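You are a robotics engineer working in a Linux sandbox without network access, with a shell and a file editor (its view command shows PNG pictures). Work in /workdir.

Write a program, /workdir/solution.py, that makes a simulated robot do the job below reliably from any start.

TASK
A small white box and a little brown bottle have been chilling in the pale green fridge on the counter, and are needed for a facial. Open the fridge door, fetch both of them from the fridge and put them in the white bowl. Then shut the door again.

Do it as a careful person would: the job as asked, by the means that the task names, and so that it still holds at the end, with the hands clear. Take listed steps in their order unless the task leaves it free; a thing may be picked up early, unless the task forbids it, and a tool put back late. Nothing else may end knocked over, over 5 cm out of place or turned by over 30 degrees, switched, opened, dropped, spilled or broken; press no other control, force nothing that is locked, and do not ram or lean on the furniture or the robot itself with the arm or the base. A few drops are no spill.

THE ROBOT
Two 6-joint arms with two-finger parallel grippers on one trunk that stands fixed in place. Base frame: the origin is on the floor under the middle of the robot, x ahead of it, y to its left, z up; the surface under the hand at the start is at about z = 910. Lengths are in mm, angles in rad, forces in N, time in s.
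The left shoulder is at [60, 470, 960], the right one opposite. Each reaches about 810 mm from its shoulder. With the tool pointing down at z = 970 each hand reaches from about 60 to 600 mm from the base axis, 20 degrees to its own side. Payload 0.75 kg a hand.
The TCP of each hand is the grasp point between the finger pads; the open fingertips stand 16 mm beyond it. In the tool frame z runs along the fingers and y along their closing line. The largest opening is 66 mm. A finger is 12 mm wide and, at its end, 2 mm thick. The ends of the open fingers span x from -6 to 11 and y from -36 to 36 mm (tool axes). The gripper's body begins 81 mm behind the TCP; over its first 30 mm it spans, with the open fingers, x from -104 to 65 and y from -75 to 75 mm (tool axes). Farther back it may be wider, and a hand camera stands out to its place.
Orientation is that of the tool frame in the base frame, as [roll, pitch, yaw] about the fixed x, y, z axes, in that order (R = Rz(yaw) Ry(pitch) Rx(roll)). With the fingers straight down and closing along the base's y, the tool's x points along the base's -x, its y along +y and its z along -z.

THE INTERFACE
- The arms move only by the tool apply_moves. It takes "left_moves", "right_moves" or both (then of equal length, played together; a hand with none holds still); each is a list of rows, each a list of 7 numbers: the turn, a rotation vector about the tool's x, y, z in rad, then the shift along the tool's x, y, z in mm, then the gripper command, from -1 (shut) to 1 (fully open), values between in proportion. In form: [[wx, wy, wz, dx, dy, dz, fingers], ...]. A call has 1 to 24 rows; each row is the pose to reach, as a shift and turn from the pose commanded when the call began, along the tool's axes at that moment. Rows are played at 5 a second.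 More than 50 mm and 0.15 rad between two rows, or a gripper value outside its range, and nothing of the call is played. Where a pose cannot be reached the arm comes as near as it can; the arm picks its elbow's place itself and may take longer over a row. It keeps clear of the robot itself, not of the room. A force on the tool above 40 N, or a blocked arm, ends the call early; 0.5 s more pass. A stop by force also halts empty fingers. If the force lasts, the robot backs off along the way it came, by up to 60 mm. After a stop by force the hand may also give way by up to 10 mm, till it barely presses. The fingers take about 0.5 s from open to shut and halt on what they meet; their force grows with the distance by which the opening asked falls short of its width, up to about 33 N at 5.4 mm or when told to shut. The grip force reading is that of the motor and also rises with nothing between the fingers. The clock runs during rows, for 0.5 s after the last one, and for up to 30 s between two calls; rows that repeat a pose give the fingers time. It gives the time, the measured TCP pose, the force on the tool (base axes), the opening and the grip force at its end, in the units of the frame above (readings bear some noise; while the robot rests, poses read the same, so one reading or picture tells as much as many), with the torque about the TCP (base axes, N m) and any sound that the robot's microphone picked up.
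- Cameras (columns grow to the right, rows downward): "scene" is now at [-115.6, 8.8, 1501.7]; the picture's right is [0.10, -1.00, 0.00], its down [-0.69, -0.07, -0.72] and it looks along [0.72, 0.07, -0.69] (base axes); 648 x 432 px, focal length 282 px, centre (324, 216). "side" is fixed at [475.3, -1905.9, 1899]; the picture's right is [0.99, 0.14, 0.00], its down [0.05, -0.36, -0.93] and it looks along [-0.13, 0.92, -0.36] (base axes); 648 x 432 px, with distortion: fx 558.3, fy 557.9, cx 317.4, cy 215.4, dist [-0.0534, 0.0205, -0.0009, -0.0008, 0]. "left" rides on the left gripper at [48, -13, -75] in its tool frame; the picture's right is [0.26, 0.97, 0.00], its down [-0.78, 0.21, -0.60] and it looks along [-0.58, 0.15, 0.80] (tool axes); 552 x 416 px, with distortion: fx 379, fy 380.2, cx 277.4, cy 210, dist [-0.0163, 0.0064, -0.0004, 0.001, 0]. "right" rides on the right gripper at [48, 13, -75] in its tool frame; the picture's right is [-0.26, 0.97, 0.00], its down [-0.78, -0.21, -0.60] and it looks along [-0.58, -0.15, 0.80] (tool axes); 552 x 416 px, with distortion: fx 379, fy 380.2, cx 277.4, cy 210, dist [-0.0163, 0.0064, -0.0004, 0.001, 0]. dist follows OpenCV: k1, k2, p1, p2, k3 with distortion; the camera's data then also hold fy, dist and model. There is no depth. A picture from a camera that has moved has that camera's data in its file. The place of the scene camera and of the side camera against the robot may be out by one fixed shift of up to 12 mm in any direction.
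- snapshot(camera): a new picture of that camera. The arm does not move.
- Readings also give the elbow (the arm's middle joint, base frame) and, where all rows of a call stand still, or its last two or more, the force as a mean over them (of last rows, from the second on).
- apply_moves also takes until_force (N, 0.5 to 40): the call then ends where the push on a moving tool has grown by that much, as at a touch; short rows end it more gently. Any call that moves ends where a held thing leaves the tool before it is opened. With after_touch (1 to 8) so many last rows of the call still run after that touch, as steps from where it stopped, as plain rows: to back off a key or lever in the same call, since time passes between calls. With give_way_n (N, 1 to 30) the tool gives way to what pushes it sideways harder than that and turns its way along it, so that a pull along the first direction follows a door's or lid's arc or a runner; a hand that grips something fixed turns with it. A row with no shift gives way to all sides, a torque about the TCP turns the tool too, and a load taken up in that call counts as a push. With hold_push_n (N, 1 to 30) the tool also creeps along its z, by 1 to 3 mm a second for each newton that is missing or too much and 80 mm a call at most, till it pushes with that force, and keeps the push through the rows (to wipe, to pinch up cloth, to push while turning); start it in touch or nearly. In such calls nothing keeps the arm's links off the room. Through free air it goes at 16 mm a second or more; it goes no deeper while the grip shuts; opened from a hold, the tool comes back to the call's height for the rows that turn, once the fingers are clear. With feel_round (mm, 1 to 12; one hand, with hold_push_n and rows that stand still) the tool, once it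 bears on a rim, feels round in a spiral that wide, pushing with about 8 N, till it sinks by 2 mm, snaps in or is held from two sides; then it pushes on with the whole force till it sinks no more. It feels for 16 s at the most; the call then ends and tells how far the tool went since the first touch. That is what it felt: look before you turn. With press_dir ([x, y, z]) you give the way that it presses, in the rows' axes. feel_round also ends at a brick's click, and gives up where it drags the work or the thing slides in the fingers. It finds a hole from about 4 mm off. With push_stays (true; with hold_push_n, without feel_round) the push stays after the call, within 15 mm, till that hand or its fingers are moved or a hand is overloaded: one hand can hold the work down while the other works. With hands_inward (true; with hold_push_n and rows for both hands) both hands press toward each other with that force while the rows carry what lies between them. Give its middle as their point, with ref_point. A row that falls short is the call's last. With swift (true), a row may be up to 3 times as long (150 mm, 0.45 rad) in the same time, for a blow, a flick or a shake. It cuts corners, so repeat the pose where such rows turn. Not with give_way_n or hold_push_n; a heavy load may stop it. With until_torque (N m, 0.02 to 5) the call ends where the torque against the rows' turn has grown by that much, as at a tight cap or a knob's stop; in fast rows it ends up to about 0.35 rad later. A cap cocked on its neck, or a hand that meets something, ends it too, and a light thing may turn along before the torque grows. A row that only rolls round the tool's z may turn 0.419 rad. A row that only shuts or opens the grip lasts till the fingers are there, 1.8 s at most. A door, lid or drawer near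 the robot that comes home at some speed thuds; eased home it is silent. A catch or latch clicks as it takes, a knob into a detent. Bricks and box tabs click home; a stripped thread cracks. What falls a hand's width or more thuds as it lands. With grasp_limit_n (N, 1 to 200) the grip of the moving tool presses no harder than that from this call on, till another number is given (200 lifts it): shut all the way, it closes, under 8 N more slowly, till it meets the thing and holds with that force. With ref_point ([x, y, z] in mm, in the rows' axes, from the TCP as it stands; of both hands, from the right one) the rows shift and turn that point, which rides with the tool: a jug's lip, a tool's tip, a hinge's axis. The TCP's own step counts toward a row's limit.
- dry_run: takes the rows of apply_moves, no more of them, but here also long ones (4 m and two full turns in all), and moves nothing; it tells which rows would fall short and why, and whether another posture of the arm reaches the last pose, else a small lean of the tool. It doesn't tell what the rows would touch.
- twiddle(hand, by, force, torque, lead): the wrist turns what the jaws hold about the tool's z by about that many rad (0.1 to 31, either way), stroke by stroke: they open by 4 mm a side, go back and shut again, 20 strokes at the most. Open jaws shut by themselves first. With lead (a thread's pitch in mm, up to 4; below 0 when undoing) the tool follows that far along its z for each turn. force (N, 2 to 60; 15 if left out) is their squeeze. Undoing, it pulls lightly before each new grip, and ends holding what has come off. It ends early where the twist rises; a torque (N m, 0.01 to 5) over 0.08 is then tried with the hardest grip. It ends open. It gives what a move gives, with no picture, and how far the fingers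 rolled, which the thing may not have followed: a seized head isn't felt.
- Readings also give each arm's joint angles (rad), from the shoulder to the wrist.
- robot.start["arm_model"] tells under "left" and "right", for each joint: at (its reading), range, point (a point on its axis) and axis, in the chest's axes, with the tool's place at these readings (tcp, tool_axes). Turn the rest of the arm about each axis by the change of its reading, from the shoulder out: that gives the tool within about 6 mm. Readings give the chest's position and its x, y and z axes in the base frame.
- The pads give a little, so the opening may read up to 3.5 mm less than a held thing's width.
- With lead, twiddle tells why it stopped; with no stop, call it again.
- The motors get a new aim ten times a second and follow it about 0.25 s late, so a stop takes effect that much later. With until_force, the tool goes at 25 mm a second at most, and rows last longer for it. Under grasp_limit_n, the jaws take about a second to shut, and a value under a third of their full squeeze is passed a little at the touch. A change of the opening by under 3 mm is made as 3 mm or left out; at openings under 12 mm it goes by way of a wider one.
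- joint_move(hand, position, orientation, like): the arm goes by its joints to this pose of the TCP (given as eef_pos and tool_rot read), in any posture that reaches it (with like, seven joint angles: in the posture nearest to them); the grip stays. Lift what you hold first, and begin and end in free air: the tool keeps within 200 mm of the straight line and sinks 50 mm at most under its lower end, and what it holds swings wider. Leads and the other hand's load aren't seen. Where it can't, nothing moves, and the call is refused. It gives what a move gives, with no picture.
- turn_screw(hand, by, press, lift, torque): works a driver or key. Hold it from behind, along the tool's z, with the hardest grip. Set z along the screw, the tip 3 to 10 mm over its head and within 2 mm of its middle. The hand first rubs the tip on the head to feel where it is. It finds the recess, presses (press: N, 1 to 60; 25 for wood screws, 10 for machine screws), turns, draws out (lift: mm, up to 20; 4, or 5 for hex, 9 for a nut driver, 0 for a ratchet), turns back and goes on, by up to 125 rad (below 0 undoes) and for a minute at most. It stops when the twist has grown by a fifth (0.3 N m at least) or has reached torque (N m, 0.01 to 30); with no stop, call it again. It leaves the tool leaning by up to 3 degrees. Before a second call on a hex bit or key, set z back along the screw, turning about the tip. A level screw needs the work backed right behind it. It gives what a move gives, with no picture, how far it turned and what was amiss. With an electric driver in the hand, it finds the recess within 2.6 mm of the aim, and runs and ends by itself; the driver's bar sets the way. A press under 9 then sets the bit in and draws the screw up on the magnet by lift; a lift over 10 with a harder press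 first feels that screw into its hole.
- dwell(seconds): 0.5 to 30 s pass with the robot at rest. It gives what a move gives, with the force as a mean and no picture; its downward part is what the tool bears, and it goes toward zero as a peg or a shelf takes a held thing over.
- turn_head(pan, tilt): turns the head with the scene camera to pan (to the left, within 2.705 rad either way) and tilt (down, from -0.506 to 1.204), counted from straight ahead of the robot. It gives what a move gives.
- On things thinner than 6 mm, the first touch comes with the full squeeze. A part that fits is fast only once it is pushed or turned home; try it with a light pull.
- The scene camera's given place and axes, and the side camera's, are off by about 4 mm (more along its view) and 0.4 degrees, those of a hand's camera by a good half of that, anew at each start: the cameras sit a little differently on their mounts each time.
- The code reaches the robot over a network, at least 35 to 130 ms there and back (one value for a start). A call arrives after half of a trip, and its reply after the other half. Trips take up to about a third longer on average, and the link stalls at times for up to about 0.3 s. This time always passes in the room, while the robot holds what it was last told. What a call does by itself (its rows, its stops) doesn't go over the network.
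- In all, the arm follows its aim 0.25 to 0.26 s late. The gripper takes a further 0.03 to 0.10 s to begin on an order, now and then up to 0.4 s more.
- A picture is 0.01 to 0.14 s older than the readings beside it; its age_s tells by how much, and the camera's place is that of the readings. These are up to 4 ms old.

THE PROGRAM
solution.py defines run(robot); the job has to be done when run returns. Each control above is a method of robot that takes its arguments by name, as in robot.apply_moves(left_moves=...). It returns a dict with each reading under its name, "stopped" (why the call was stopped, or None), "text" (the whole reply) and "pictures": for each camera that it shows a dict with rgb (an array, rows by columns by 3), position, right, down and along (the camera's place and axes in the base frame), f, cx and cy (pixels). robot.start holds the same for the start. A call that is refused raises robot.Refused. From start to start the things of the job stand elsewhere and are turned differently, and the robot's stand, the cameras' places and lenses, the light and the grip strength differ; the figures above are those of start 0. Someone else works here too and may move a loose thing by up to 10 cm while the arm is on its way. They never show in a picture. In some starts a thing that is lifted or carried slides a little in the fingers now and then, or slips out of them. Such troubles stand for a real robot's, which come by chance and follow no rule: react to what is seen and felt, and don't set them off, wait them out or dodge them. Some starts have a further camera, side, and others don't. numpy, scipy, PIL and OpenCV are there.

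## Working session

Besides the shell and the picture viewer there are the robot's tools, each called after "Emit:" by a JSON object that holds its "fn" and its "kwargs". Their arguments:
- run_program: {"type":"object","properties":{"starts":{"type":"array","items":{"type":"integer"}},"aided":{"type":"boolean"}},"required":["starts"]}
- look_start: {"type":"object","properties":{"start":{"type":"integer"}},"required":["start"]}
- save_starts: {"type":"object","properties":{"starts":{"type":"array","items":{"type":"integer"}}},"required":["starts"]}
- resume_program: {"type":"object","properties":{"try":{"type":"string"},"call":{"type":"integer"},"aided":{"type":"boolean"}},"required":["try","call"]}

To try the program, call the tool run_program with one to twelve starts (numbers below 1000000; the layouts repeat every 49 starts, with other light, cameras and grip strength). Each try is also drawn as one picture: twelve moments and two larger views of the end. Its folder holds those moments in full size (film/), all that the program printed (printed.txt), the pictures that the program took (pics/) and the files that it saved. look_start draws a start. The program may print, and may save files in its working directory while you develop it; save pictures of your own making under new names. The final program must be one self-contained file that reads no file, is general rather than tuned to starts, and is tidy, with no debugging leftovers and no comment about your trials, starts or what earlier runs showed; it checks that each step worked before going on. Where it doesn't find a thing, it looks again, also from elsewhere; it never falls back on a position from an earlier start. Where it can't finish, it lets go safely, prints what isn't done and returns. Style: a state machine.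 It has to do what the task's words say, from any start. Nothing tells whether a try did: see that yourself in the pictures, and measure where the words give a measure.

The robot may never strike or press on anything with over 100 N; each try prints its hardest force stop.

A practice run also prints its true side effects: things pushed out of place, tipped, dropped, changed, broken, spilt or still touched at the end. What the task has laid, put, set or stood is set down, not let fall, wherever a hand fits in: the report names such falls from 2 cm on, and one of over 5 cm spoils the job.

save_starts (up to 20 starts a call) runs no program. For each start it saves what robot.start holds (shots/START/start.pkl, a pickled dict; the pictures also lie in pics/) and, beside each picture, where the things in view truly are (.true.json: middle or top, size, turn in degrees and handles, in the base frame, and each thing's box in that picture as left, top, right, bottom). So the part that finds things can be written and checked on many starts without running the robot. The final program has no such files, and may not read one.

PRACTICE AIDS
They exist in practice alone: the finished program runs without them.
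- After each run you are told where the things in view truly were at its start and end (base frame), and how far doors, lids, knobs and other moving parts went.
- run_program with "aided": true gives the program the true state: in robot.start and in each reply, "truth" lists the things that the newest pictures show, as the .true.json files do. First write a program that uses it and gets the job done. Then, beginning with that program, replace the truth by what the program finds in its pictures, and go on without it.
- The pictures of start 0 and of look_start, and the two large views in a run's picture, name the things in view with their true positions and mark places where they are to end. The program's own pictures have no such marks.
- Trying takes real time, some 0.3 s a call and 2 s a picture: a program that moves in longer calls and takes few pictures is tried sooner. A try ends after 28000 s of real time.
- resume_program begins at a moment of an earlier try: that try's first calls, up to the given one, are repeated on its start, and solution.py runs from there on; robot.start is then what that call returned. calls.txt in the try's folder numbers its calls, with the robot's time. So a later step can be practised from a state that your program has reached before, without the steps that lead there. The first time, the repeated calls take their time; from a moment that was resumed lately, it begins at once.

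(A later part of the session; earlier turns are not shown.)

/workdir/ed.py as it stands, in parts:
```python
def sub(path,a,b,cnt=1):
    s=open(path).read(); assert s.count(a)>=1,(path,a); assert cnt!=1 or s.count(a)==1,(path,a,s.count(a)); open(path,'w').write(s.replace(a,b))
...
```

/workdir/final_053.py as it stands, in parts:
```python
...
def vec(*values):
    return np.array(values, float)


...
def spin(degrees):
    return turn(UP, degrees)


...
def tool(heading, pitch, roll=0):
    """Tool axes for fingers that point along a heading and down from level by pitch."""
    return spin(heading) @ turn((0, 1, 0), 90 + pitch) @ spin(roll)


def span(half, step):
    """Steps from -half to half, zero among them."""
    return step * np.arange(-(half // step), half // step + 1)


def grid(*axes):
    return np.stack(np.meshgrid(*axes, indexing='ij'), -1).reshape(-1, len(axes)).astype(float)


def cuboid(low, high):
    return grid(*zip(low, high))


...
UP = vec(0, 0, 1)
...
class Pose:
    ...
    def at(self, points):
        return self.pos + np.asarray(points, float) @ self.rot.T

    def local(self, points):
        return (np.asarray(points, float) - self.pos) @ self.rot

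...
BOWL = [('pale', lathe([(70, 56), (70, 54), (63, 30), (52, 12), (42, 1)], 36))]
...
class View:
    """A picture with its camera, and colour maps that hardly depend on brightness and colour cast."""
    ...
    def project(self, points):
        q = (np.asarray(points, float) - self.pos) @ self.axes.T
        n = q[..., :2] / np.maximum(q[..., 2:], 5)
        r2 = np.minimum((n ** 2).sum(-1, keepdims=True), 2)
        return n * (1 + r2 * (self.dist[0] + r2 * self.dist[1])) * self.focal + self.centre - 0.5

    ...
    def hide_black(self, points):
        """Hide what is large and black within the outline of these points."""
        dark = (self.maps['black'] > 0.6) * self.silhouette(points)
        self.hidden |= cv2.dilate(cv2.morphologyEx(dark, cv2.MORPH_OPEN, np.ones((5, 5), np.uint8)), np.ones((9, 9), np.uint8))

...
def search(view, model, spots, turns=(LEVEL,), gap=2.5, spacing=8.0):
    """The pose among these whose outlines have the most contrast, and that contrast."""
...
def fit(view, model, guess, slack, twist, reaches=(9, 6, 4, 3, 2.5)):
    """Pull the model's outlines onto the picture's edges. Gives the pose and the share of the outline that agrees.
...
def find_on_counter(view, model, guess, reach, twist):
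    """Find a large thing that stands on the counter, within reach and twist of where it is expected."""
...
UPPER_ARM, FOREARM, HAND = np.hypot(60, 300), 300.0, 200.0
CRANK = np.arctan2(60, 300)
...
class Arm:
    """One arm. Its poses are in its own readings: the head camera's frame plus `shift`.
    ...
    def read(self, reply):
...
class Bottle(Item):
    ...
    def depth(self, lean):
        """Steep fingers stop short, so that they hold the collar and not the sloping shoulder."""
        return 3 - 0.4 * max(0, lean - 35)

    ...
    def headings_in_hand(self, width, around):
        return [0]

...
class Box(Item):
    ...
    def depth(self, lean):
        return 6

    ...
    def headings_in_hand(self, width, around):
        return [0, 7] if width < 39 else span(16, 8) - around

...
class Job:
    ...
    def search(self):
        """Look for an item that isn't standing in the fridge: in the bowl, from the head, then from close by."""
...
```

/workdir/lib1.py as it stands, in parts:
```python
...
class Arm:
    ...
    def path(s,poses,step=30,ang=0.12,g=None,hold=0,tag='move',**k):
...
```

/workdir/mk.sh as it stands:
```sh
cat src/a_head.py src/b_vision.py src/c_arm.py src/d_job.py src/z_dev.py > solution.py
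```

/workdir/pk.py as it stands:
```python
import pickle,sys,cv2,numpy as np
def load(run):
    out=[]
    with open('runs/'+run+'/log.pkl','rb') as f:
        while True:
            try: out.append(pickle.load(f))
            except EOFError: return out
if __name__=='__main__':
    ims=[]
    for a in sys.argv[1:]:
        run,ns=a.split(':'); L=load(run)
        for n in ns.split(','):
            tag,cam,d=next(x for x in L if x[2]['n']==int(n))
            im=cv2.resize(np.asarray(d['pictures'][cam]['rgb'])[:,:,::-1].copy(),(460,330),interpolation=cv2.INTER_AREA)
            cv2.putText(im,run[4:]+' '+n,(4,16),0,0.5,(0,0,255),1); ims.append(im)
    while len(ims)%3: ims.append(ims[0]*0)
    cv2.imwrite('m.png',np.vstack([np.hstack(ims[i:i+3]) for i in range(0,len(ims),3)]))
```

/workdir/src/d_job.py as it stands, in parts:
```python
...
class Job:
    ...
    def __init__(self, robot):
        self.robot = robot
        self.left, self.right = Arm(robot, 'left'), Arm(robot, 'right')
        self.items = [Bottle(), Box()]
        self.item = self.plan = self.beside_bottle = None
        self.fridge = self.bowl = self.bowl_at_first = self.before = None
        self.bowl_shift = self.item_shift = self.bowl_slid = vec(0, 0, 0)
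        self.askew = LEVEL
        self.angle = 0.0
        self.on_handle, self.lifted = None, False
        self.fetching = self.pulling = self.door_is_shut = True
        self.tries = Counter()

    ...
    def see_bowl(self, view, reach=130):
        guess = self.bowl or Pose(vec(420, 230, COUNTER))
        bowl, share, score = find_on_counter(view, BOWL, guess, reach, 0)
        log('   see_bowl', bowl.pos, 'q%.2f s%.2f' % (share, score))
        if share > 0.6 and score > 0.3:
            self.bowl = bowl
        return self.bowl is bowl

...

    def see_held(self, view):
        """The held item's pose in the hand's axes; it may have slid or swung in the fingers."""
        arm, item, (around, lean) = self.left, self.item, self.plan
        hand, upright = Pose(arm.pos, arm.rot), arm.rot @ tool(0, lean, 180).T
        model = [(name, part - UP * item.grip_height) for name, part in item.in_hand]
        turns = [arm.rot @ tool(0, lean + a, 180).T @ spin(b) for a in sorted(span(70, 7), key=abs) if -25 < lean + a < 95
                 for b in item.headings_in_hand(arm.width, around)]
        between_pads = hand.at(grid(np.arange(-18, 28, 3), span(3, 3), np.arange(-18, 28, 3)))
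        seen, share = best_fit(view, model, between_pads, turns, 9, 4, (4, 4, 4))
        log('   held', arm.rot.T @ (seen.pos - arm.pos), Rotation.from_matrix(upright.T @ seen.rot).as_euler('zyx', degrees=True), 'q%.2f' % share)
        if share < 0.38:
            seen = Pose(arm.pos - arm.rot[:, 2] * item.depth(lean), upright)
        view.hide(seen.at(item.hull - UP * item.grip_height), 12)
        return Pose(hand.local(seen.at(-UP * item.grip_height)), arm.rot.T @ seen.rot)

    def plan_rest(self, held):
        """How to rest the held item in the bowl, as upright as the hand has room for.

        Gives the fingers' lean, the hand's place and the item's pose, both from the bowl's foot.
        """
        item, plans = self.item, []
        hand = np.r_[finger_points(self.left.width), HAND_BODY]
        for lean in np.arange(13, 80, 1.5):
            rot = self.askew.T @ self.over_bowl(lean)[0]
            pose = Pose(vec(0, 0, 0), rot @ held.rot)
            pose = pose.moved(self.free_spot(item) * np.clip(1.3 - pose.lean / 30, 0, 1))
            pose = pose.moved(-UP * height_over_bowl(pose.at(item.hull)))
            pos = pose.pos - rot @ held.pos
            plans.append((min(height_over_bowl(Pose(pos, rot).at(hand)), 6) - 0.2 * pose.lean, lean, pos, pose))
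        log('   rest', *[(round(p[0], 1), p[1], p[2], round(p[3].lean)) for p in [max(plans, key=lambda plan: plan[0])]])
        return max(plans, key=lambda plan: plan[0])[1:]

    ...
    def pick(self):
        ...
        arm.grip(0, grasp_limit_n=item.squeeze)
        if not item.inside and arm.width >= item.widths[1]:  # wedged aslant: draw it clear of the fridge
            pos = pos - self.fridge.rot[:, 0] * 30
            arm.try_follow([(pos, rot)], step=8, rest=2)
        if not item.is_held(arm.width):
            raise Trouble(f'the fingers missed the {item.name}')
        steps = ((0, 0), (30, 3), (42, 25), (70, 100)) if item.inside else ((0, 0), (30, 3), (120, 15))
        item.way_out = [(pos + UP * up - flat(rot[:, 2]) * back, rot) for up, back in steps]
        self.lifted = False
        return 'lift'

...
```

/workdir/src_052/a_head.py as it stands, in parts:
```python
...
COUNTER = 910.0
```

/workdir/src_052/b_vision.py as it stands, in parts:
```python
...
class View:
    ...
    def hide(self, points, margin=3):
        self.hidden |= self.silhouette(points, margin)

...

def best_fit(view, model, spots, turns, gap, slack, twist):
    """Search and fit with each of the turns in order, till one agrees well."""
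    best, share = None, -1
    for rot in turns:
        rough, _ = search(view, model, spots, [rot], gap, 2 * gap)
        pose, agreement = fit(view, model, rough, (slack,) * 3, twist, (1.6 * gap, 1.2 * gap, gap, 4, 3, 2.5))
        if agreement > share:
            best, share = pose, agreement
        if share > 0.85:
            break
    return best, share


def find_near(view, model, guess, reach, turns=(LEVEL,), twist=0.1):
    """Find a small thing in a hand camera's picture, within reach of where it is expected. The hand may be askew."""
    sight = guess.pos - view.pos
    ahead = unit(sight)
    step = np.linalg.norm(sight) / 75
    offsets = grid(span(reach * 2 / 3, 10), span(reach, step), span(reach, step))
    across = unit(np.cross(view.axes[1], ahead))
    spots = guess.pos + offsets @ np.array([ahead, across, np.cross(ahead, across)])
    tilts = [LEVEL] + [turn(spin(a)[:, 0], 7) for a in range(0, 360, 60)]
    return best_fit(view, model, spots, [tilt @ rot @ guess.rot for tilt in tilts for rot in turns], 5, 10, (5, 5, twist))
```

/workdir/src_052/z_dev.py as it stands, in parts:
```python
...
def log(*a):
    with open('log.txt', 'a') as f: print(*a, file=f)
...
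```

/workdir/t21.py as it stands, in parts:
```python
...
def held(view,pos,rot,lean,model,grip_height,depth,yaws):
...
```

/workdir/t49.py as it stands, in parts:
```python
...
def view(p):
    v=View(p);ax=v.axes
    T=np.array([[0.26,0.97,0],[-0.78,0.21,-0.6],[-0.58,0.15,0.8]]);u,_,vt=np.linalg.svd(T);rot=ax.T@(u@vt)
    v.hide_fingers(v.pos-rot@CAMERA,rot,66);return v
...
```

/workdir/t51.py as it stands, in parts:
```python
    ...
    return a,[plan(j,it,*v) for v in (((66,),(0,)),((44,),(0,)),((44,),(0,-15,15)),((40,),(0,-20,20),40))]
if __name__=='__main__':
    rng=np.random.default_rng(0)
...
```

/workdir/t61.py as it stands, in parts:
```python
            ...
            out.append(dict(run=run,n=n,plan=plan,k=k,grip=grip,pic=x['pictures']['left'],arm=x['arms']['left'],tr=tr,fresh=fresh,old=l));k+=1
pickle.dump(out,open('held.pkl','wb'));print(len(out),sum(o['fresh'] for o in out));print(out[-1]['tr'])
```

```bash
cd /workdir && cat > t62.py <<'E'
import pickle,sys,numpy as np
from multiprocessing import Pool
import final_053 as S
from final_053 import *
cv2.setNumThreads(1)
H=pickle.load(open('held.pkl','rb'))
def one(i):
    o=H[i]; item=Bottle() if o['plan'][0]=='bottle' else Box(); _,around,lean=o['plan']
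    pos,rot,width,_=o['arm']; view=View(o['pic']); hand=Pose(pos,rot)
    model=[(name,part-UP*item.grip_height) for name,part in item.in_hand]
    between=hand.at(grid(np.arange(-18,28,3),span(3,3),np.arange(-18,28,3)))
    out=[]
    for a in sorted(span(70,7),key=abs):
        if -25<lean+a<95:
            for b in item.headings_in_hand(width,around):
                r=rot@tool(0,lean+a,180).T@spin(b)
                rough,sc=search(view,model,between,[r],9,18)
                p,sh=fit(view,model,rough,(4,)*3,(4,4,4),(14.4,10.8,9,4,3,2.5))
                out.append((a,b,hand.local(p.pos),rot.T@p.rot,sh,sc))
    return out
if __name__=='__main__':
    with Pool(2) as P: C=P.map(one,range(len(H)),chunksize=4)
    pickle.dump(C,open('cands.pkl','wb'))
E
time python3 t62.py
```

```text
real	2m29.044s
user	4m48.203s
sys	0m2.653s
```

```bash
cd /workdir && cat > t63.py <<'E'
import pickle,numpy as np
from final_053 import *
H=pickle.load(open('held.pkl','rb'));C=pickle.load(open('cands.pkl','rb'))
def tilt(o,c): return Pose(c[2],o['arm'][1]@c[3]).lean
def cur(o,cs,prev):
    best=None
    for c in cs:
        if best is None or c[4]>best[4]: best=c
        if best[4]>0.85: break
    return best
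def centre(o,c):
    item=Bottle() if o['plan'][0]=='bottle' else Box()
    return Pose(o['arm'][0],o['arm'][1]).at(c[2]+c[3]@(-UP*item.grip_height))
np.set_printoptions(precision=0,suppress=True)
for o,cs in zip(H,C):
    b=cur(o,cs,None); t=o['tr'].get('tilt',0); e=centre(o,b)-o['tr']['centre']
    if abs(tilt(o,b)-t)>9 or t>12:
        good=[c for c in cs if abs(tilt(o,c)-t)<6]
        g=max(good,key=lambda c:c[4]) if good else None
        print(o['run'],o['n'],o['plan'],'k',o['k'],'w',o['arm'][2],'true',t,'| got %.0f q%.2f s%.2f'%(tilt(o,b),b[4],b[5]),e,('| good q%.2f s%.2f'%(g[4],g[5]),centre(o,g)-o['tr']['centre']) if g and g is not b else '')
E
python3 t63.py
```

```text
030_start124 168 ('box', -10.0, 22.5) k 0 w 36.0 true 17 | got 16 q0.62 s0.27 [-2.  0. -3.] 
031_start108 147 ('box', -50.0, 10.0) k 2 w 44.9 true 19 | got 18 q0.51 s0.28 [14. 11. -3.] 
031_start108 155 ('box', -50.0, 10.0) k 3 w 44.9 true 19 | got 18 q0.56 s0.19 [14. 11. -2.] 
031_start108 163 ('box', -50.0, 10.0) k 4 w 44.9 true 19 | got 18 q0.52 s0.29 [13. 11. -3.] 
031_start108 209 ('box', -50.0, 7.5) k 0 w 31.9 true 1 | got 53 q0.47 s0.30 [ 27. -25.  15.] ('| good q0.39 s0.25', array([10.,  3.,  2.]))
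032_start142 88 ('bottle', -20.0, 27.5) k 1 w 10.8 true 13 | got 13 q0.50 s0.34 [ 2. -0.  3.] 
035_start13 156 ('box', 30.0, 35.0) k 0 w 31.2 true 15 | got 13 q0.50 s0.26 [  7.   3. -17.] 
035_start23 150 ('box', -20.0, 20.0) k 0 w 34.6 true 9 | got 37 q0.66 s0.32 [ 38.  10. -10.] ('| good q0.64 s0.35', array([  5.,  11., -10.]))
035_start23 153 ('box', -20.0, 20.0) k 1 w 34.6 true 30 | got 33 q0.54 s0.42 [-1.  1. -6.] 
035_start25 162 ('box', -180.0, 22.5) k 0 w 31.3 true 164 | got 20 q0.64 s0.26 [ 5. -6. -5.] 
035_start25 165 ('box', -180.0, 22.5) k 1 w 31.3 true 174 | got 5 q0.46 s0.31 [ 5. -5. -6.] 
035_start29 149 ('box', 0.0, 22.5) k 0 w 35.5 true 49 | got 54 q0.69 s0.26 [ -2. -10.   6.] 
035_start36 157 ('box', -180.0, 22.5) k 0 w 35.3 true 166 | got 30 q0.67 s0.34 [ 20.   6. -13.] 
035_start36 160 ('box', -180.0, 22.5) k 1 w 35.3 true 158 | got 3 q0.43 s0.47 [-3. -3. -5.] 
035_start36 163 ('box', -180.0, 22.5) k 2 w 35.3 true 155 | got 9 q0.42 s0.39 [ 4.  4. -5.] 
035_start9 153 ('box', -180.0, 45.0) k 0 w 35.5 true 176 | got 13 q0.47 s0.27 [ -2. -13.  -2.] 
035_start9 156 ('box', -180.0, 45.0) k 1 w 35.5 true 174 | got 10 q0.46 s0.29 [-7. -6. -3.] 
043_start325 125 ('box', -15.0, 20.0) k 0 w 33.8 true 16 | got 9 q0.43 s0.32 [  9. -12.  11.] ('| good q0.32 s0.24', array([24., -7., 16.]))
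044_start15 138 ('bottle', -180.0, 40.0) k 0 w 29.2 true 179 | got 24 q0.43 s0.26 [-2.  4. 46.] 
044_start15 141 ('bottle', -180.0, 40.0) k 1 w 29.2 true 157 | got 18 q0.30 s0.18 [16. -4. 42.] 
044_start15 144 ('bottle', -180.0, 40.0) k 2 w 29.2 true 180 | got 24 q0.31 s0.25 [ 1.  2. 44.] 
044_start15 211 ('box', 10.0, 12.5) k 0 w 31.6 true 175 | got 47 q0.52 s0.22 [34. -8.  9.] 
044_start244 159 ('bottle', 30.0, 40.0) k 0 w 14.5 true 34 | got 31 q0.48 s0.41 [-4.  8. -7.] 
044_start8 202 ('bottle', -180.0, 45.0) k 0 w 28.8 true 140 | got 8 q0.34 s0.28 [-21.   7.  18.] 
044_start8 205 ('bottle', -180.0, 45.0) k 1 w 28.8 true 142 | got 9 q0.41 s0.26 [-21.   5.  19.] 
044_start8 290 ('box', -180.0, 22.5) k 0 w 35.3 true 177 | got 2 q0.74 s0.48 [ 8. 18. -9.] 
044_start8 293 ('box', -180.0, 22.5) k 1 w 35.3 true 179 | got 4 q0.65 s0.46 [  5.  17. -10.] 
045_start15 139 ('bottle', -180.0, 22.5) k 0 w 28.1 true 179 | got 40 q0.29 s0.34 [ 16.  -4. -14.] 
045_start15 142 ('bottle', -180.0, 22.5) k 1 w 28.1 true 171 | got 34 q0.34 s0.37 [17. -5. -2.] 
046_start19 128 ('bottle', -180.0, 45.0) k 0 w 27.9 true 180 | got 8 q0.31 s0.20 [ 3. -0. 37.] 
046_start19 131 ('bottle', -180.0, 45.0) k 1 w 27.9 true 179 | got 18 q0.30 s0.20 [ 4. -0. 37.] 
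046_start21 125 ('bottle', -180.0, 45.0) k 0 w 29.3 true 177 | got 20 q0.33 s0.24 [ 1. -3. 43.] 
046_start21 128 ('bottle', -180.0, 45.0) k 1 w 29.3 true 176 | got 10 q0.24 s0.25 [ 1. -3. 41.] 
046_start27 120 ('bottle', -170.0, 45.0) k 0 w 28.8 true 174 | got 20 q0.41 s0.19 [-3. 12. 30.] 
046_start27 123 ('bottle', -170.0, 45.0) k 1 w 28.8 true 153 | got 1 q0.21 s0.28 [8. 4. 3.] 
046_start27 126 ('bottle', -170.0, 45.0) k 2 w 28.8 true 170 | got 21 q0.20 s0.20 [ 5.  8. 27.] 
046_start36 165 ('bottle', -150.0, 45.0) k 0 w 28.1 true 171 | got 18 q0.43 s0.30 [-8.  1. 32.] 
046_start36 168 ('bottle', -150.0, 45.0) k 1 w 27.9 true 156 | got 7 q0.46 s0.27 [14.  0. 34.] 
047_start3 151 ('box', -15.0, 17.5) k 0 w 33.6 true 22 | got 19 q0.64 s0.22 [-2. -1.  3.] 
047_start3 246 ('bottle', -180.0, 45.0) k 0 w 29.0 true 175 | got 18 q0.34 s0.19 [ 5.  1. 46.] 
047_start3 249 ('bottle', -180.0, 45.0) k 1 w 29.0 true 175 | got 22 q0.35 s0.22 [ 6.  1. 44.] 
052_start27 156 ('box', -180.0, 45.0) k 1 w 36.0 true 19 | got 37 q0.59 s0.28 [15.  8. -6.] ('| good q0.33 s0.25', array([-28.,  16.,  -9.]))
052_start27 159 ('box', -180.0, 45.0) k 2 w 36.0 true 25 | got 31 q0.37 s0.26 [-37.   6.  21.] ('| good q0.30 s0.28', array([-33.,   6.,  18.]))
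054_start405 118 ('box', -15.0, 20.0) k 1 w 35.0 true 1 | got 27 q0.55 s0.25 [ 36.  -4. -17.] ('| good q0.50 s0.26', array([ 1.,  2., -6.]))
```

```bash
cd /workdir && cat > t64.py <<'E'
import pickle,numpy as np,sys
from final_053 import *
H=pickle.load(open('held.pkl','rb'));C=pickle.load(open('cands.pkl','rb'))
np.set_printoptions(precision=0,suppress=True)
def I(o): return Bottle() if o['plan'][0]=='bottle' else Box()
def ev(al,be,ga=0,show=False):
    errs=[];prev=None
    for o,cs in zip(H,C):
        item=I(o);lean=o['plan'][2];hand=Pose(*o['arm'][:2])
        nominal=(vec(0,0,-item.depth(lean)),tool(0,lean,180).T)
        if o['k']==0: prev=nominal
        def merit(c):
            ang=np.degrees(np.arccos(np.clip(c[3][:,2]@prev[1][:,2],-1,1)))
            return c[4]+ga*c[5]-al*ang-be*np.linalg.norm(c[2]-prev[0])
        b=max(cs,key=merit)
        p=(b[2],b[3]) if b[4]>=0.38 else (prev if al else nominal)
        prev=p
        t=o['tr'].get('tilt',0);t=min(t,180-t)
        if item.name=='bottle' and o['tr'].get('tilt',0)>90: continue
        tl=Pose(p[0],hand.rot@p[1]).lean
        e=hand.at(p[0]+p[1]@(-UP*item.grip_height))-o['tr']['centre']
        errs.append((abs(tl-t),np.linalg.norm(e)))
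        if show and (abs(tl-t)>10 or np.linalg.norm(e)>24): print(o['run'],o['n'],o['plan'],o['k'],'true',t,'got %.0f q%.2f'%(tl,b[4]),e)
    errs=np.array(errs);print(al,be,ga,'n',len(errs),'mean',errs.mean(0).round(2).tolist(),'tilt>10',(errs[:,0]>10).sum(),'>15',(errs[:,0]>15).sum(),'pos>24',(errs[:,1]>24).sum())
for al,be,ga in ((0,0,0),(0.002,0,0),(0.004,0,0),(0.006,0,0),(0.002,0.002,0),(0.003,0.003,0),(0.004,0.004,0),(0.002,0.006,0),(0.003,0.003,0.5),(0.003,0.003,1),(0.005,0.005,1)): ev(al,be,ga)
ev(0,0,0,True);ev(0.003,0.003,0,True)
E
python3 t64.py
```

```text
0 0 0 n 336 mean [2.6, 11.14] tilt>10 8 >15 8 pos>24 12
0.002 0 0 n 336 mean [2.15, 10.71] tilt>10 3 >15 3 pos>24 8
0.004 0 0 n 336 mean [1.98, 10.65] tilt>10 0 >15 0 pos>24 6
0.006 0 0 n 336 mean [1.96, 10.62] tilt>10 1 >15 0 pos>24 7
0.002 0.002 0 n 336 mean [1.99, 10.64] tilt>10 0 >15 0 pos>24 7
0.003 0.003 0 n 336 mean [1.98, 10.65] tilt>10 0 >15 0 pos>24 8
0.004 0.004 0 n 336 mean [1.94, 10.62] tilt>10 0 >15 0 pos>24 7
0.002 0.006 0 n 336 mean [1.97, 10.64] tilt>10 0 >15 0 pos>24 8
0.003 0.003 0.5 n 336 mean [1.92, 10.66] tilt>10 0 >15 0 pos>24 8
0.003 0.003 1 n 336 mean [2.02, 10.67] tilt>10 1 >15 1 pos>24 7
0.005 0.005 1 n 336 mean [1.92, 10.61] tilt>10 0 >15 0 pos>24 7
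031_start108 209 ('box', -50.0, 7.5) 0 true 1 got 53 q0.47 [ 27. -25.  15.]
035_start14 91 ('bottle', -15.0, 30.0) 0 true 1 got 5 q0.45 [-16. -16.  12.]
035_start14 162 ('box', -180.0, 22.5) 0 true 7 got 4 q0.63 [-16. -18.   9.]
035_start14 165 ('box', -180.0, 22.5) 1 true 3 got 1 q0.61 [-18. -18.   8.]
035_start23 150 ('box', -20.0, 20.0) 0 true 9 got 37 q0.66 [ 38.  10. -10.]
035_start36 157 ('box', -180.0, 22.5) 0 true 14 got 30 q0.67 [ 20.   6. -13.]
035_start36 160 ('box', -180.0, 22.5) 1 true 22 got 3 q0.43 [-3. -3. -5.]
035_start36 163 ('box', -180.0, 22.5) 2 true 25 got 9 q0.42 [ 4.  4. -5.]
043_start325 128 ('box', -15.0, 20.0) 1 true 8 got 15 q0.41 [23. -9. 11.]
044_start15 211 ('box', 10.0, 12.5) 0 true 5 got 47 q0.52 [34. -8.  9.]
047_start27 150 ('box', -10.0, 20.0) 0 true 2 got 7 q0.75 [  2.  19. -15.]
052_start27 84 ('bottle', -15.0, 30.0) 1 true 8 got 6 q0.43 [  2.  14. -21.]
052_start27 153 ('box', -180.0, 45.0) 0 true 11 got 16 q0.40 [-45.  24. -16.]
052_start27 156 ('box', -180.0, 45.0) 1 true 19 got 37 q0.59 [15.  8. -6.]
054_start405 118 ('box', -15.0, 20.0) 1 true 1 got 27 q0.55 [ 36.  -4. -17.]
0 0 0 n 336 mean [2.6, 11.14] tilt>10 8 >15 8 pos>24 12
035_start14 91 ('bottle', -15.0, 30.0) 0 true 1 got 5 q0.45 [-16. -16.  12.]
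035_start14 94 ('bottle', -15.0, 30.0) 1 true 1 got 4 q0.39 [-13. -18.  12.]
035_start14 162 ('box', -180.0, 22.5) 0 true 7 got 4 q0.63 [-16. -18.   9.]
035_start14 165 ('box', -180.0, 22.5) 1 true 3 got 1 q0.61 [-18. -18.   8.]
043_start325 128 ('box', -15.0, 20.0) 1 true 8 got 15 q0.41 [23. -9. 11.]
047_start27 150 ('box', -10.0, 20.0) 0 true 2 got 7 q0.75 [  2.  19. -15.]
052_start27 84 ('bottle', -15.0, 30.0) 1 true 8 got 6 q0.43 [  2.  14. -21.]
052_start27 153 ('box', -180.0, 45.0) 0 true 11 got 3 q0.38 [-33.  17. -20.]
0.003 0.003 0 n 336 mean [1.98, 10.65] tilt>10 0 >15 0 pos>24 8
```

```bash
cd /workdir && ls runs/053_start413/pics/*scene.png | xargs -n1 basename | tr '\n' ' '; python3 - <<'E'
import cv2,numpy as np,glob
fs=sorted(glob.glob('runs/053_start413/pics/*scene.png'))
ims=[]
for f in fs[7:20]:
    im=cv2.imread(f)[110:360,130:430]; im=cv2.resize(im,(330,275)); cv2.putText(im,f[-13:-10],(4,16),0,0.5,(0,0,255),1); ims.append(im)
for r in (418,440):
    f=sorted(glob.glob('runs/053_start%d/pics/*left.png'%r)); 
    for g in f[-5:]:
        pass
    print(r,[x[-12:-9] for x in f])
while len(ims)%4: ims.append(ims[0]*0)
cv2.imwrite('m.png',np.vstack([np.hstack(ims[i:i+4]) for i in range(0,len(ims),4)]))
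E
```

```text
000_scene.png 004_scene.png 007_scene.png 025_scene.png 045_scene.png 052_scene.png 077_scene.png 098_scene.png 101_scene.png 110_scene.png 115_scene.png 134_scene.png 136_scene.png 139_scene.png 142_scene.png 148_scene.png 150_scene.png 153_scene.png 156_scene.png 162_scene.png 164_scene.png 168_scene.png 177_scene.png 182_scene.png 201_scene.png 418 ['000', '008', '014', '027', '031', '035', '098', '101', '103', '115', '118', '128', '136', '138', '143', '154', '157', '166', '184', '188', '192']
440 ['000', '008', '014', '027', '031', '033', '094', '099', '102', '113', '116', '125', '133', '136', '138', '148', '151', '160', '178', '180', '182']
```

View /workdir/m.png

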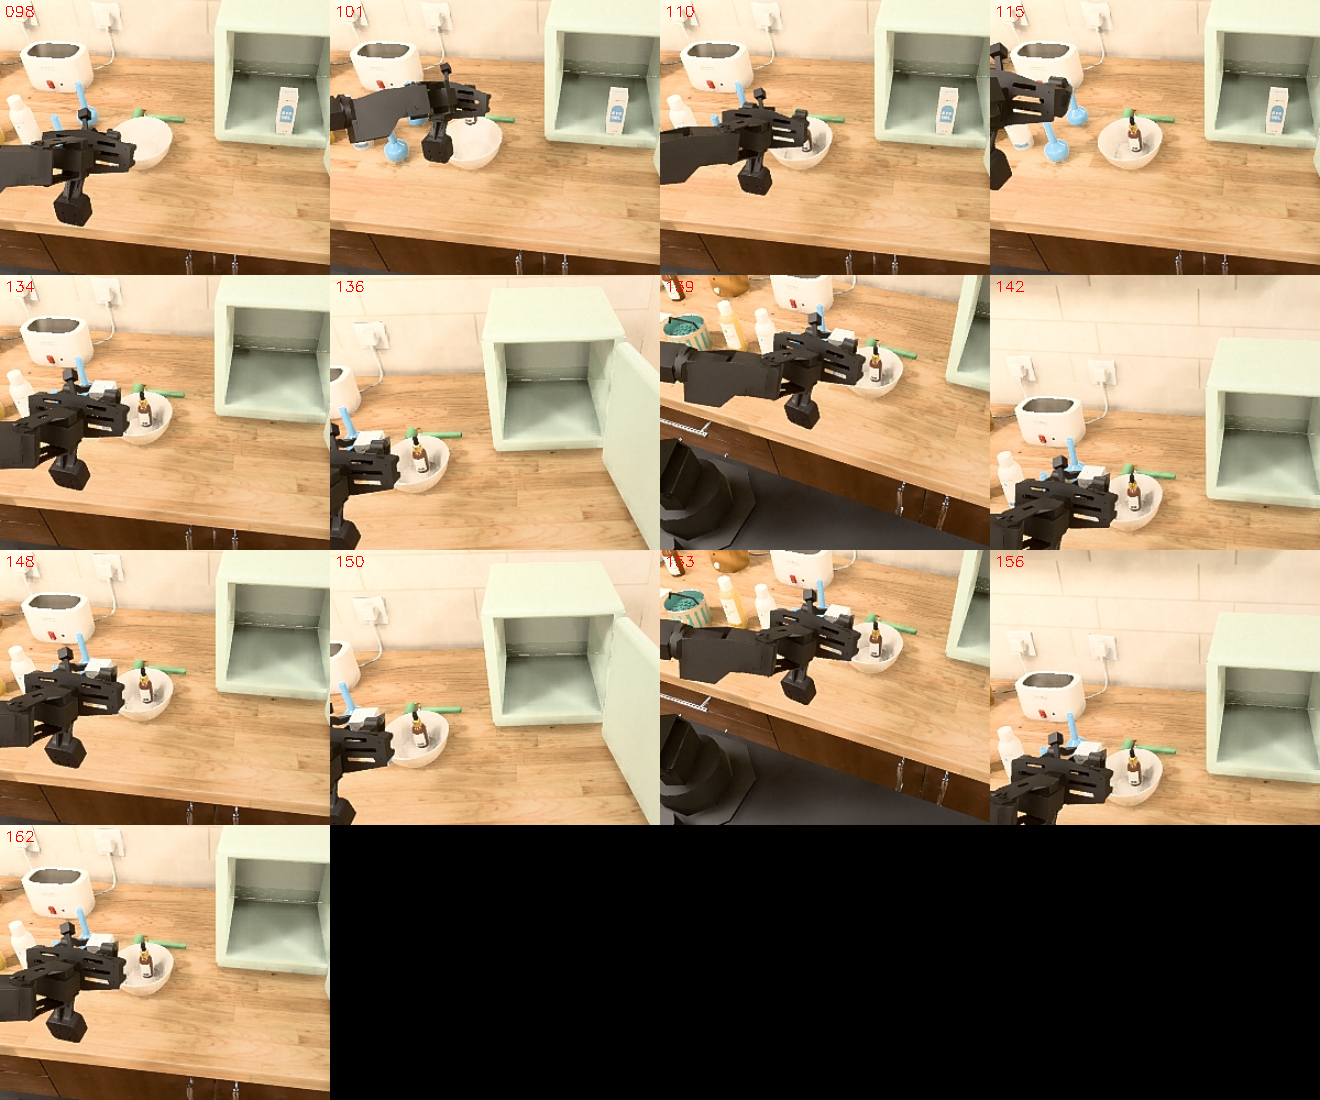

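```bash
cd /workdir && cat runs/053_start413/pics/134_scene.json; echo; cat > t65.py <<'E'
import json,glob
from final_053 import *
from PIL import Image
np.set_printoptions(precision=0,suppress=True)
def V(f):
    j=json.load(open(f[:-3]+'json')); j['rgb']=np.asarray(Image.open(f).convert('RGB')); return View(j)
ims=[]
for n in (115,134,136,139,142,148,162,164):
    f='runs/053_start413/pics/%03d_scene.png'%n
    v=V(f); v.hide_black(cuboid((100,150,1000),(480,600,1300)))
    g=Pose(vec(428,250,910))
    b,sh,sc=find_on_counter(v,BOWL,g,130,0); b2,sh2,sc2=find_on_counter(v,BOWL,g,12,0)
    print(n,b.pos,'q%.2f s%.2f'%(sh,sc),b2.pos,'q%.2f s%.2f'%(sh2,sc2))
    im=cv2.cvtColor(np.clip(128+v.maps['pale']*70,0,255).astype(np.uint8),cv2.COLOR_GRAY2BGR); im[v.hidden>0]=(80,0,0)
    im=cv2.resize(im,None,fx=2,fy=2)
    for p,c in ((b,(0,0,255)),(b2,(0,255,0))):
        cv2.polylines(im,[cv2.convexHull((v.project(p.at(BOWL[0][1]))*2+0.5).astype(np.int32))],True,c,1)
    u=(v.project(g.pos)*2).astype(int); ims.append(im[u[1]-200:u[1]+100,u[0]-170:u[0]+160])
cv2.imwrite('m.png',np.vstack([np.hstack(ims[i:i+4]) for i in range(0,len(ims),4)]))
E
python3 t65.py; grep -h "see_bowl" runs/054_start413/log.txt
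```

```text
{"position": [-112.7, 11.2, 1507.4], "right": [0.118, -0.993, 0.0], "down": [-0.6414, -0.0762, -0.7634], "along": [0.7581, 0.0901, -0.6459], "f": 325.2, "cx": 324.0, "cy": 216.0, "age_s": 0.038}
115 [434. 238. 910.] q0.84 s0.64 [434. 238. 910.] q0.85 s0.65
134 [447. 238. 910.] q0.46 s0.51 [452. 240. 910.] q0.56 s0.52
136 [452. 241. 910.] q0.54 s0.51 [450. 241. 910.] q0.49 s0.51
139 [456. 240. 910.] q0.56 s0.52 [449. 239. 910.] q0.46 s0.49
142 [448. 238. 910.] q0.39 s0.48 [449. 238. 910.] q0.42 s0.47
148 [446. 239. 910.] q0.46 s0.53 [446. 239. 910.] q0.46 s0.53
162 [444. 239. 910.] q0.44 s0.53 [444. 239. 910.] q0.41 s0.52
164 [443. 238. 910.] q0.44 s0.50 [443. 238. 910.] q0.49 s0.51
   see_bowl [433.7 237.6 910. ] q0.84 s0.66
   see_bowl [433.3 237.2 910. ] q0.91 s0.54
   see_bowl [433.2 237.8 910. ] q0.97 s0.52
   see_bowl [433.6 237.9 910. ] q0.87 s0.66
   see_bowl [433.7 237.8 910. ] q0.84 s0.65
   see_bowl [437.2 237.7 910. ] q0.65 s0.54
   see_bowl [433.  237.6 910. ] q0.96 s0.46
   see_bowl [436.8 237.8 910. ] q0.69 s0.49
   see_bowl [433.6 237.8 910. ] q0.85 s0.65
   see_bowl [452.1 240.1 910. ] q0.56 s0.52
   see_bowl [452.3 240.5 910. ] q0.50 s0.50
   see_bowl [455.3 240.6 910. ] q0.62 s0.52
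   see_bowl [433.3 237.7 910. ] q0.82 s0.55
   see_bowl [433.1 237.1 910. ] q0.87 s0.40
   see_bowl [433.6 237.7 910. ] q0.84 s0.64
   see_bowl [433.6 237.8 910. ] q0.84 s0.64
```

View /workdir/m.png

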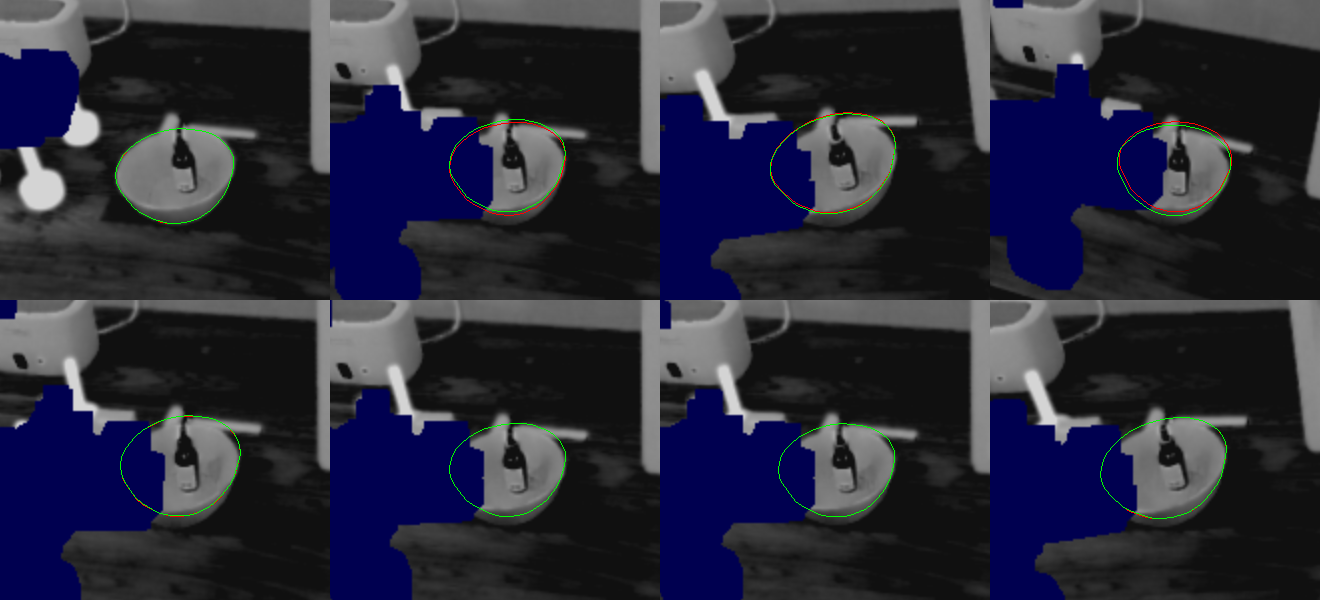

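```bash
cd /workdir && cat > t66.py <<'E'
import glob,re,pickle,numpy as np
from pk import load
from multiprocessing import Pool
from final_053 import *
cv2.setNumThreads(1)
class R: pass
def links(side,a):
    arm=Arm.__new__(Arm); arm.sign=1 if side=='left' else -1; arm.shoulder=vec(60,470*arm.sign,960); arm.pos,arm.rot=a[0],a[1]; q=a[3]
    arm.elbow=arm.shoulder+Rotation.from_euler('ZY',(-arm.sign*q[0],q[1]+CRANK)).apply(UP*UPPER_ARM)
    return arm.links()
def one(d):
    run=d[5:]
    try: lines=open(d+'/log.txt').read().split('\n')
    except FileNotFoundError: return []
    L={x[2]['n']:x for x in load(run)}; n=0; out=[]; last=None; seen=set()
    for l in lines:
        m=re.match(r'(\d+) ',l)
        if m: n=int(m.group(1))
        if l.startswith('   see_bowl') and n in L and L[n][1]=='scene' and n not in seen:
            seen.add(n); x=L[n][2]
            if 'bowl' not in x['TR']: continue
            v=View(x['pictures']['scene'])
            for s in ('left','right'):
                for k in links(s,x['arms'][s]): v.hide_black(k)
            a=[float(t) for t in re.findall(r'-?\d+\.\d*',l)]
            old=(vec(*a[:3]),a[3],a[4])
            if last is not None:
                b=find_on_counter(v,BOWL,Pose(last),0,0)
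                out.append((run,n,vec(*x['TR']['bowl']['centre']),last,old,(b[0].pos,b[1],b[2])))
                if b[1]>max(old[1]-0.03,0.6) and b[2]>0.25: last=b[0].pos; continue
            if old[1]>0.6 and old[2]>0.3: last=old[0]
    return out
if __name__=='__main__':
    with Pool(2) as P: O=P.map(one,sorted(glob.glob('runs/0[3-5]*')),chunksize=2)
    pickle.dump(O,open('bowls.pkl','wb'))
E
time python3 t66.py; cat > t67.py <<'E'
import pickle,numpy as np
np.set_printoptions(precision=0,suppress=True)
O=pickle.load(open('bowls.pkl','rb'));N=0;E=[]
for o in O:
    if len(o)<4: continue
    off=np.median([(x[4][0]-x[2])[:2] for x in o if x[4][1]>0.7],axis=0)
    for run,n,tr,last,old,new in o:
        eo,en,el=(np.linalg.norm((p-tr)[:2]-off) for p in (old[0],new[0],last));N+=1
        use=new[1]>max(old[1]-0.03,0.6) and new[2]>0.25
        ok=old[1]>0.6 and old[2]>0.3
        E.append((ok,eo,use or ok,en if use else eo))
        if not ok or eo>7 or (use and en>7): print(run,n,'moved %.0f | old e%.0f q%.2f s%.2f | stay e%.0f q%.2f s%.2f'%(el,eo,*old[1:],en,*new[1:]),'USE' if use else '')
E=np.array(E);print(N,'old unseen',(E[:,0]==0).sum(),'bad',((E[:,0]>0)&(E[:,1]>7)).sum(),'new unseen',(E[:,2]==0).sum(),'bad',((E[:,2]>0)&(E[:,3]>7)).sum())
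E
python3 t67.py | tail -70
```

```text
033_start146 15 moved 82 | old e14 q1.00 s0.57 | stay e79 q0.11 s-0.02 
034_start155 7 moved 0 | old e24 q0.33 s0.45 | stay e1 q0.88 s0.40 USE
043_start351 7 moved 1 | old e25 q0.46 s0.47 | stay e1 q0.80 s0.43 USE
043_start351 87 moved 1 | old e17 q0.60 s0.44 | stay e1 q0.75 s0.40 USE
043_start351 89 moved 1 | old e17 q0.55 s0.49 | stay e4 q0.73 s0.43 USE
043_start351 104 moved 0 | old e22 q0.67 s0.46 | stay e1 q0.80 s0.41 USE
043_start351 132 moved 0 | old e21 q0.71 s0.53 | stay e0 q0.83 s0.50 USE
044_start8 7 moved 2 | old e8 q0.50 s0.29 | stay e1 q0.49 s0.28 
044_start8 98 moved 1 | old e16 q0.48 s0.49 | stay e3 q0.84 s0.42 USE
044_start8 123 moved 1 | old e14 q0.43 s0.48 | stay e2 q0.79 s0.42 USE
044_start8 150 moved 2 | old e13 q0.45 s0.48 | stay e3 q0.79 s0.42 USE
044_start8 173 moved 2 | old e14 q0.47 s0.49 | stay e3 q0.84 s0.42 USE
045_start8 7 moved 0 | old e7 q0.50 s0.29 | stay e3 q0.49 s0.28 
045_start8 96 moved 1 | old e13 q0.43 s0.49 | stay e1 q0.84 s0.42 USE
045_start8 130 moved 1 | old e15 q0.56 s0.45 | stay e1 q0.81 s0.39 USE
045_start8 157 moved 1 | old e11 q0.50 s0.52 | stay e1 q0.77 s0.48 USE
045_start8 159 moved 1 | old e13 q0.58 s0.51 | stay e2 q0.76 s0.50 USE
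045_start8 171 moved 2 | old e11 q0.53 s0.48 | stay e1 q0.83 s0.41 USE
046_start21 118 moved 0 | old e12 q0.48 s0.53 | stay e1 q0.82 s0.48 USE
046_start21 120 moved 1 | old e10 q0.49 s0.55 | stay e0 q0.78 s0.49 USE
046_start21 159 moved 0 | old e19 q0.50 s0.46 | stay e0 q0.73 s0.40 USE
046_start21 161 moved 0 | old e14 q0.44 s0.47 | stay e1 q0.76 s0.41 USE
046_start21 164 moved 1 | old e14 q0.42 s0.46 | stay e1 q0.70 s0.35 USE
046_start21 167 moved 1 | old e18 q0.65 s0.45 | stay e1 q0.74 s0.36 USE
054_start413 117 moved 0 | old e19 q0.56 s0.52 | stay e0 q0.78 s0.45 USE
054_start413 119 moved 0 | old e19 q0.50 s0.50 | stay e0 q0.76 s0.42 USE
054_start413 122 moved 0 | old e22 q0.62 s0.52 | stay e1 q0.78 s0.42 USE
1580 old unseen 22 bad 5 new unseen 2 bad 1
real	0m43.736s
user	1m17.499s
sys	0m7.558s
```

```bash
cd /workdir && cat > /tmp/e.py <<'E'
import sys; sys.path.insert(0,'/workdir')
from ed import *
between(B,"def best_fit(","def find_near(",'''def best_fit(view, model, spots, turns, gap, slack, twist, doubt=lambda pose: 0):
    """Search and fit with each of the turns in order, till one agrees well. A pose's doubt counts against its share."""
    fits = []
    for rot in turns:
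        rough, _ = search(view, model, spots, [rot], gap, 2 * gap)
        fits.append(fit(view, model, rough, (slack,) * 3, twist, (1.6 * gap, 1.2 * gap, gap, 4, 3, 2.5)))
        if fits[-1][1] > 0.85:
            break
    return max(fits, key=lambda found: found[1] - doubt(found[0]))


''')
sub(D,'''        guess = self.bowl or Pose(vec(420, 230, COUNTER))
        bowl, share, score = find_on_counter(view, BOWL, guess, reach, 0)
''','''        """Find the bowl. Where it is partly hidden, a fit from its last place may be truer than a fresh search."""
        guess = self.bowl or Pose(vec(420, 230, COUNTER))
        finds = [find_on_counter(view, BOWL, guess, distance, 0) for distance in (reach, 0)]
        bowl, share, score = max(finds, key=lambda found: found[1] * (found[2] > 0.3))
''')
between(D,"    def see_held(","    def plan_rest(",'''    def see_held(self, view):
        """The held item's pose in the hand's axes. It may have slid or swung in the fingers, but more likely hasn't."""
        arm, item, (around, lean) = self.left, self.item, self.plan
        hand = Pose(arm.pos, arm.rot)
        last = Pose(hand.at(self.held.pos), arm.rot @ self.held.rot)

        def doubt(pose):
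            return 0.003 * (Pose(pose.pos, last.rot.T @ pose.rot).lean + np.linalg.norm(pose.pos - last.pos))

        model = [(name, part - UP * item.grip_height) for name, part in item.in_hand]
        turns = [arm.rot @ tool(0, lean + a, 180).T @ spin(b) for a in sorted(span(70, 7), key=abs) if -25 < lean + a < 95
                 for b in item.headings_in_hand(arm.width, around)]
        between_pads = hand.at(grid(np.arange(-18, 28, 3), span(3, 3), np.arange(-18, 28, 3)))
        seen, share = best_fit(view, model, between_pads, turns, 9, 4, (4, 4, 4), doubt)
        log('   held', arm.rot.T @ (seen.pos - arm.pos), Rotation.from_matrix(tool(0, lean, 180) @ arm.rot.T @ seen.rot).as_euler('zyx', degrees=True), 'q%.2f' % share)
        if share < 0.38:
            seen = last
        view.hide(seen.at(item.hull - UP * item.grip_height), 12)
        self.held = Pose(hand.local(seen.pos), arm.rot.T @ seen.rot)
        return Pose(self.held.at(-UP * item.grip_height), self.held.rot)

''')
sub(D,"self.item = self.plan = self.beside_bottle = None","self.item = self.plan = self.held = self.beside_bottle = None")
sub(D,"        self.lifted = False\n        return 'lift'","        self.held, self.lifted = Pose(-UP * item.depth(lean), tool(0, lean, 180).T), False\n        return 'lift'")
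E
cat ed.py; python3 /tmp/e.py && diff -r src_052 src; sh mk.sh; python3 -c "import solution"
```

```text
def sub(path,a,b,cnt=1):
    s=open(path).read(); assert s.count(a)>=1,(path,a); assert cnt!=1 or s.count(a)==1,(path,a,s.count(a)); open(path,'w').write(s.replace(a,b))
def between(path,a,b,new):
    s=open(path).read(); i=s.index(a); j=s.index(b,i) if b else len(s); open(path,'w').write(s[:i]+new+s[j:])
A='src/a_head.py';B='src/b_vision.py';C='src/c_arm.py';D='src/d_job.py'
diff -r src_052/b_vision.py src/b_vision.py
256,258c256,258
< def best_fit(view, model, spots, turns, gap, slack, twist):
<     """Search and fit with each of the turns in order, till one agrees well."""
<     best, share = None, -1
---
> def best_fit(view, model, spots, turns, gap, slack, twist, doubt=lambda pose: 0):
>     """Search and fit with each of the turns in order, till one agrees well. A pose's doubt counts against its share."""
>     fits = []
261,264c261,262
<         pose, agreement = fit(view, model, rough, (slack,) * 3, twist, (1.6 * gap, 1.2 * gap, gap, 4, 3, 2.5))
<         if agreement > share:
<             best, share = pose, agreement
<         if share > 0.85:
---
>         fits.append(fit(view, model, rough, (slack,) * 3, twist, (1.6 * gap, 1.2 * gap, gap, 4, 3, 2.5)))
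>         if fits[-1][1] > 0.85:
266c264
<     return best, share
---
>     return max(fits, key=lambda found: found[1] - doubt(found[0]))
diff -r src_052/d_job.py src/d_job.py
154c154
<         self.item = self.plan = self.beside_bottle = None
---
>         self.item = self.plan = self.held = self.beside_bottle = None
180a181
>         """Find the bowl. Where it is partly hidden, a fit from its last place may be truer than a fresh search."""
182c183,184
<         bowl, share, score = find_on_counter(view, BOWL, guess, reach, 0)
---
>         finds = [find_on_counter(view, BOWL, guess, distance, 0) for distance in (reach, 0)]
>         bowl, share, score = max(finds, key=lambda found: found[1] * (found[2] > 0.3))
592c594
<         """The held item's pose in the hand's axes; it may have slid or swung in the fingers."""
---
>         """The held item's pose in the hand's axes. It may have slid or swung in the fingers, but more likely hasn't."""
594c596,601
<         hand, upright = Pose(arm.pos, arm.rot), arm.rot @ tool(0, lean, 180).T
---
>         hand = Pose(arm.pos, arm.rot)
>         last = Pose(hand.at(self.held.pos), arm.rot @ self.held.rot)
> 
>         def doubt(pose):
>             return 0.003 * (Pose(pose.pos, last.rot.T @ pose.rot).lean + np.linalg.norm(pose.pos - last.pos))
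> 
599,600c606,607
<         seen, share = best_fit(view, model, between_pads, turns, 9, 4, (4, 4, 4))
<         log('   held', arm.rot.T @ (seen.pos - arm.pos), Rotation.from_matrix(upright.T @ seen.rot).as_euler('zyx', degrees=True), 'q%.2f' % share)
---
>         seen, share = best_fit(view, model, between_pads, turns, 9, 4, (4, 4, 4), doubt)
>         log('   held', arm.rot.T @ (seen.pos - arm.pos), Rotation.from_matrix(tool(0, lean, 180) @ arm.rot.T @ seen.rot).as_euler('zyx', degrees=True), 'q%.2f' % share)
602c609
<             seen = Pose(arm.pos - arm.rot[:, 2] * item.depth(lean), upright)
---
>             seen = last
604c611,612
<         return Pose(hand.local(seen.at(-UP * item.grip_height)), arm.rot.T @ seen.rot)
---
>         self.held = Pose(hand.local(seen.pos), arm.rot.T @ seen.rot)
>         return Pose(self.held.at(-UP * item.grip_height), self.held.rot)
774c782
<         self.lifted = False
---
>         self.held, self.lifted = Pose(-UP * item.depth(lean), tool(0, lean, 180).T), False
```

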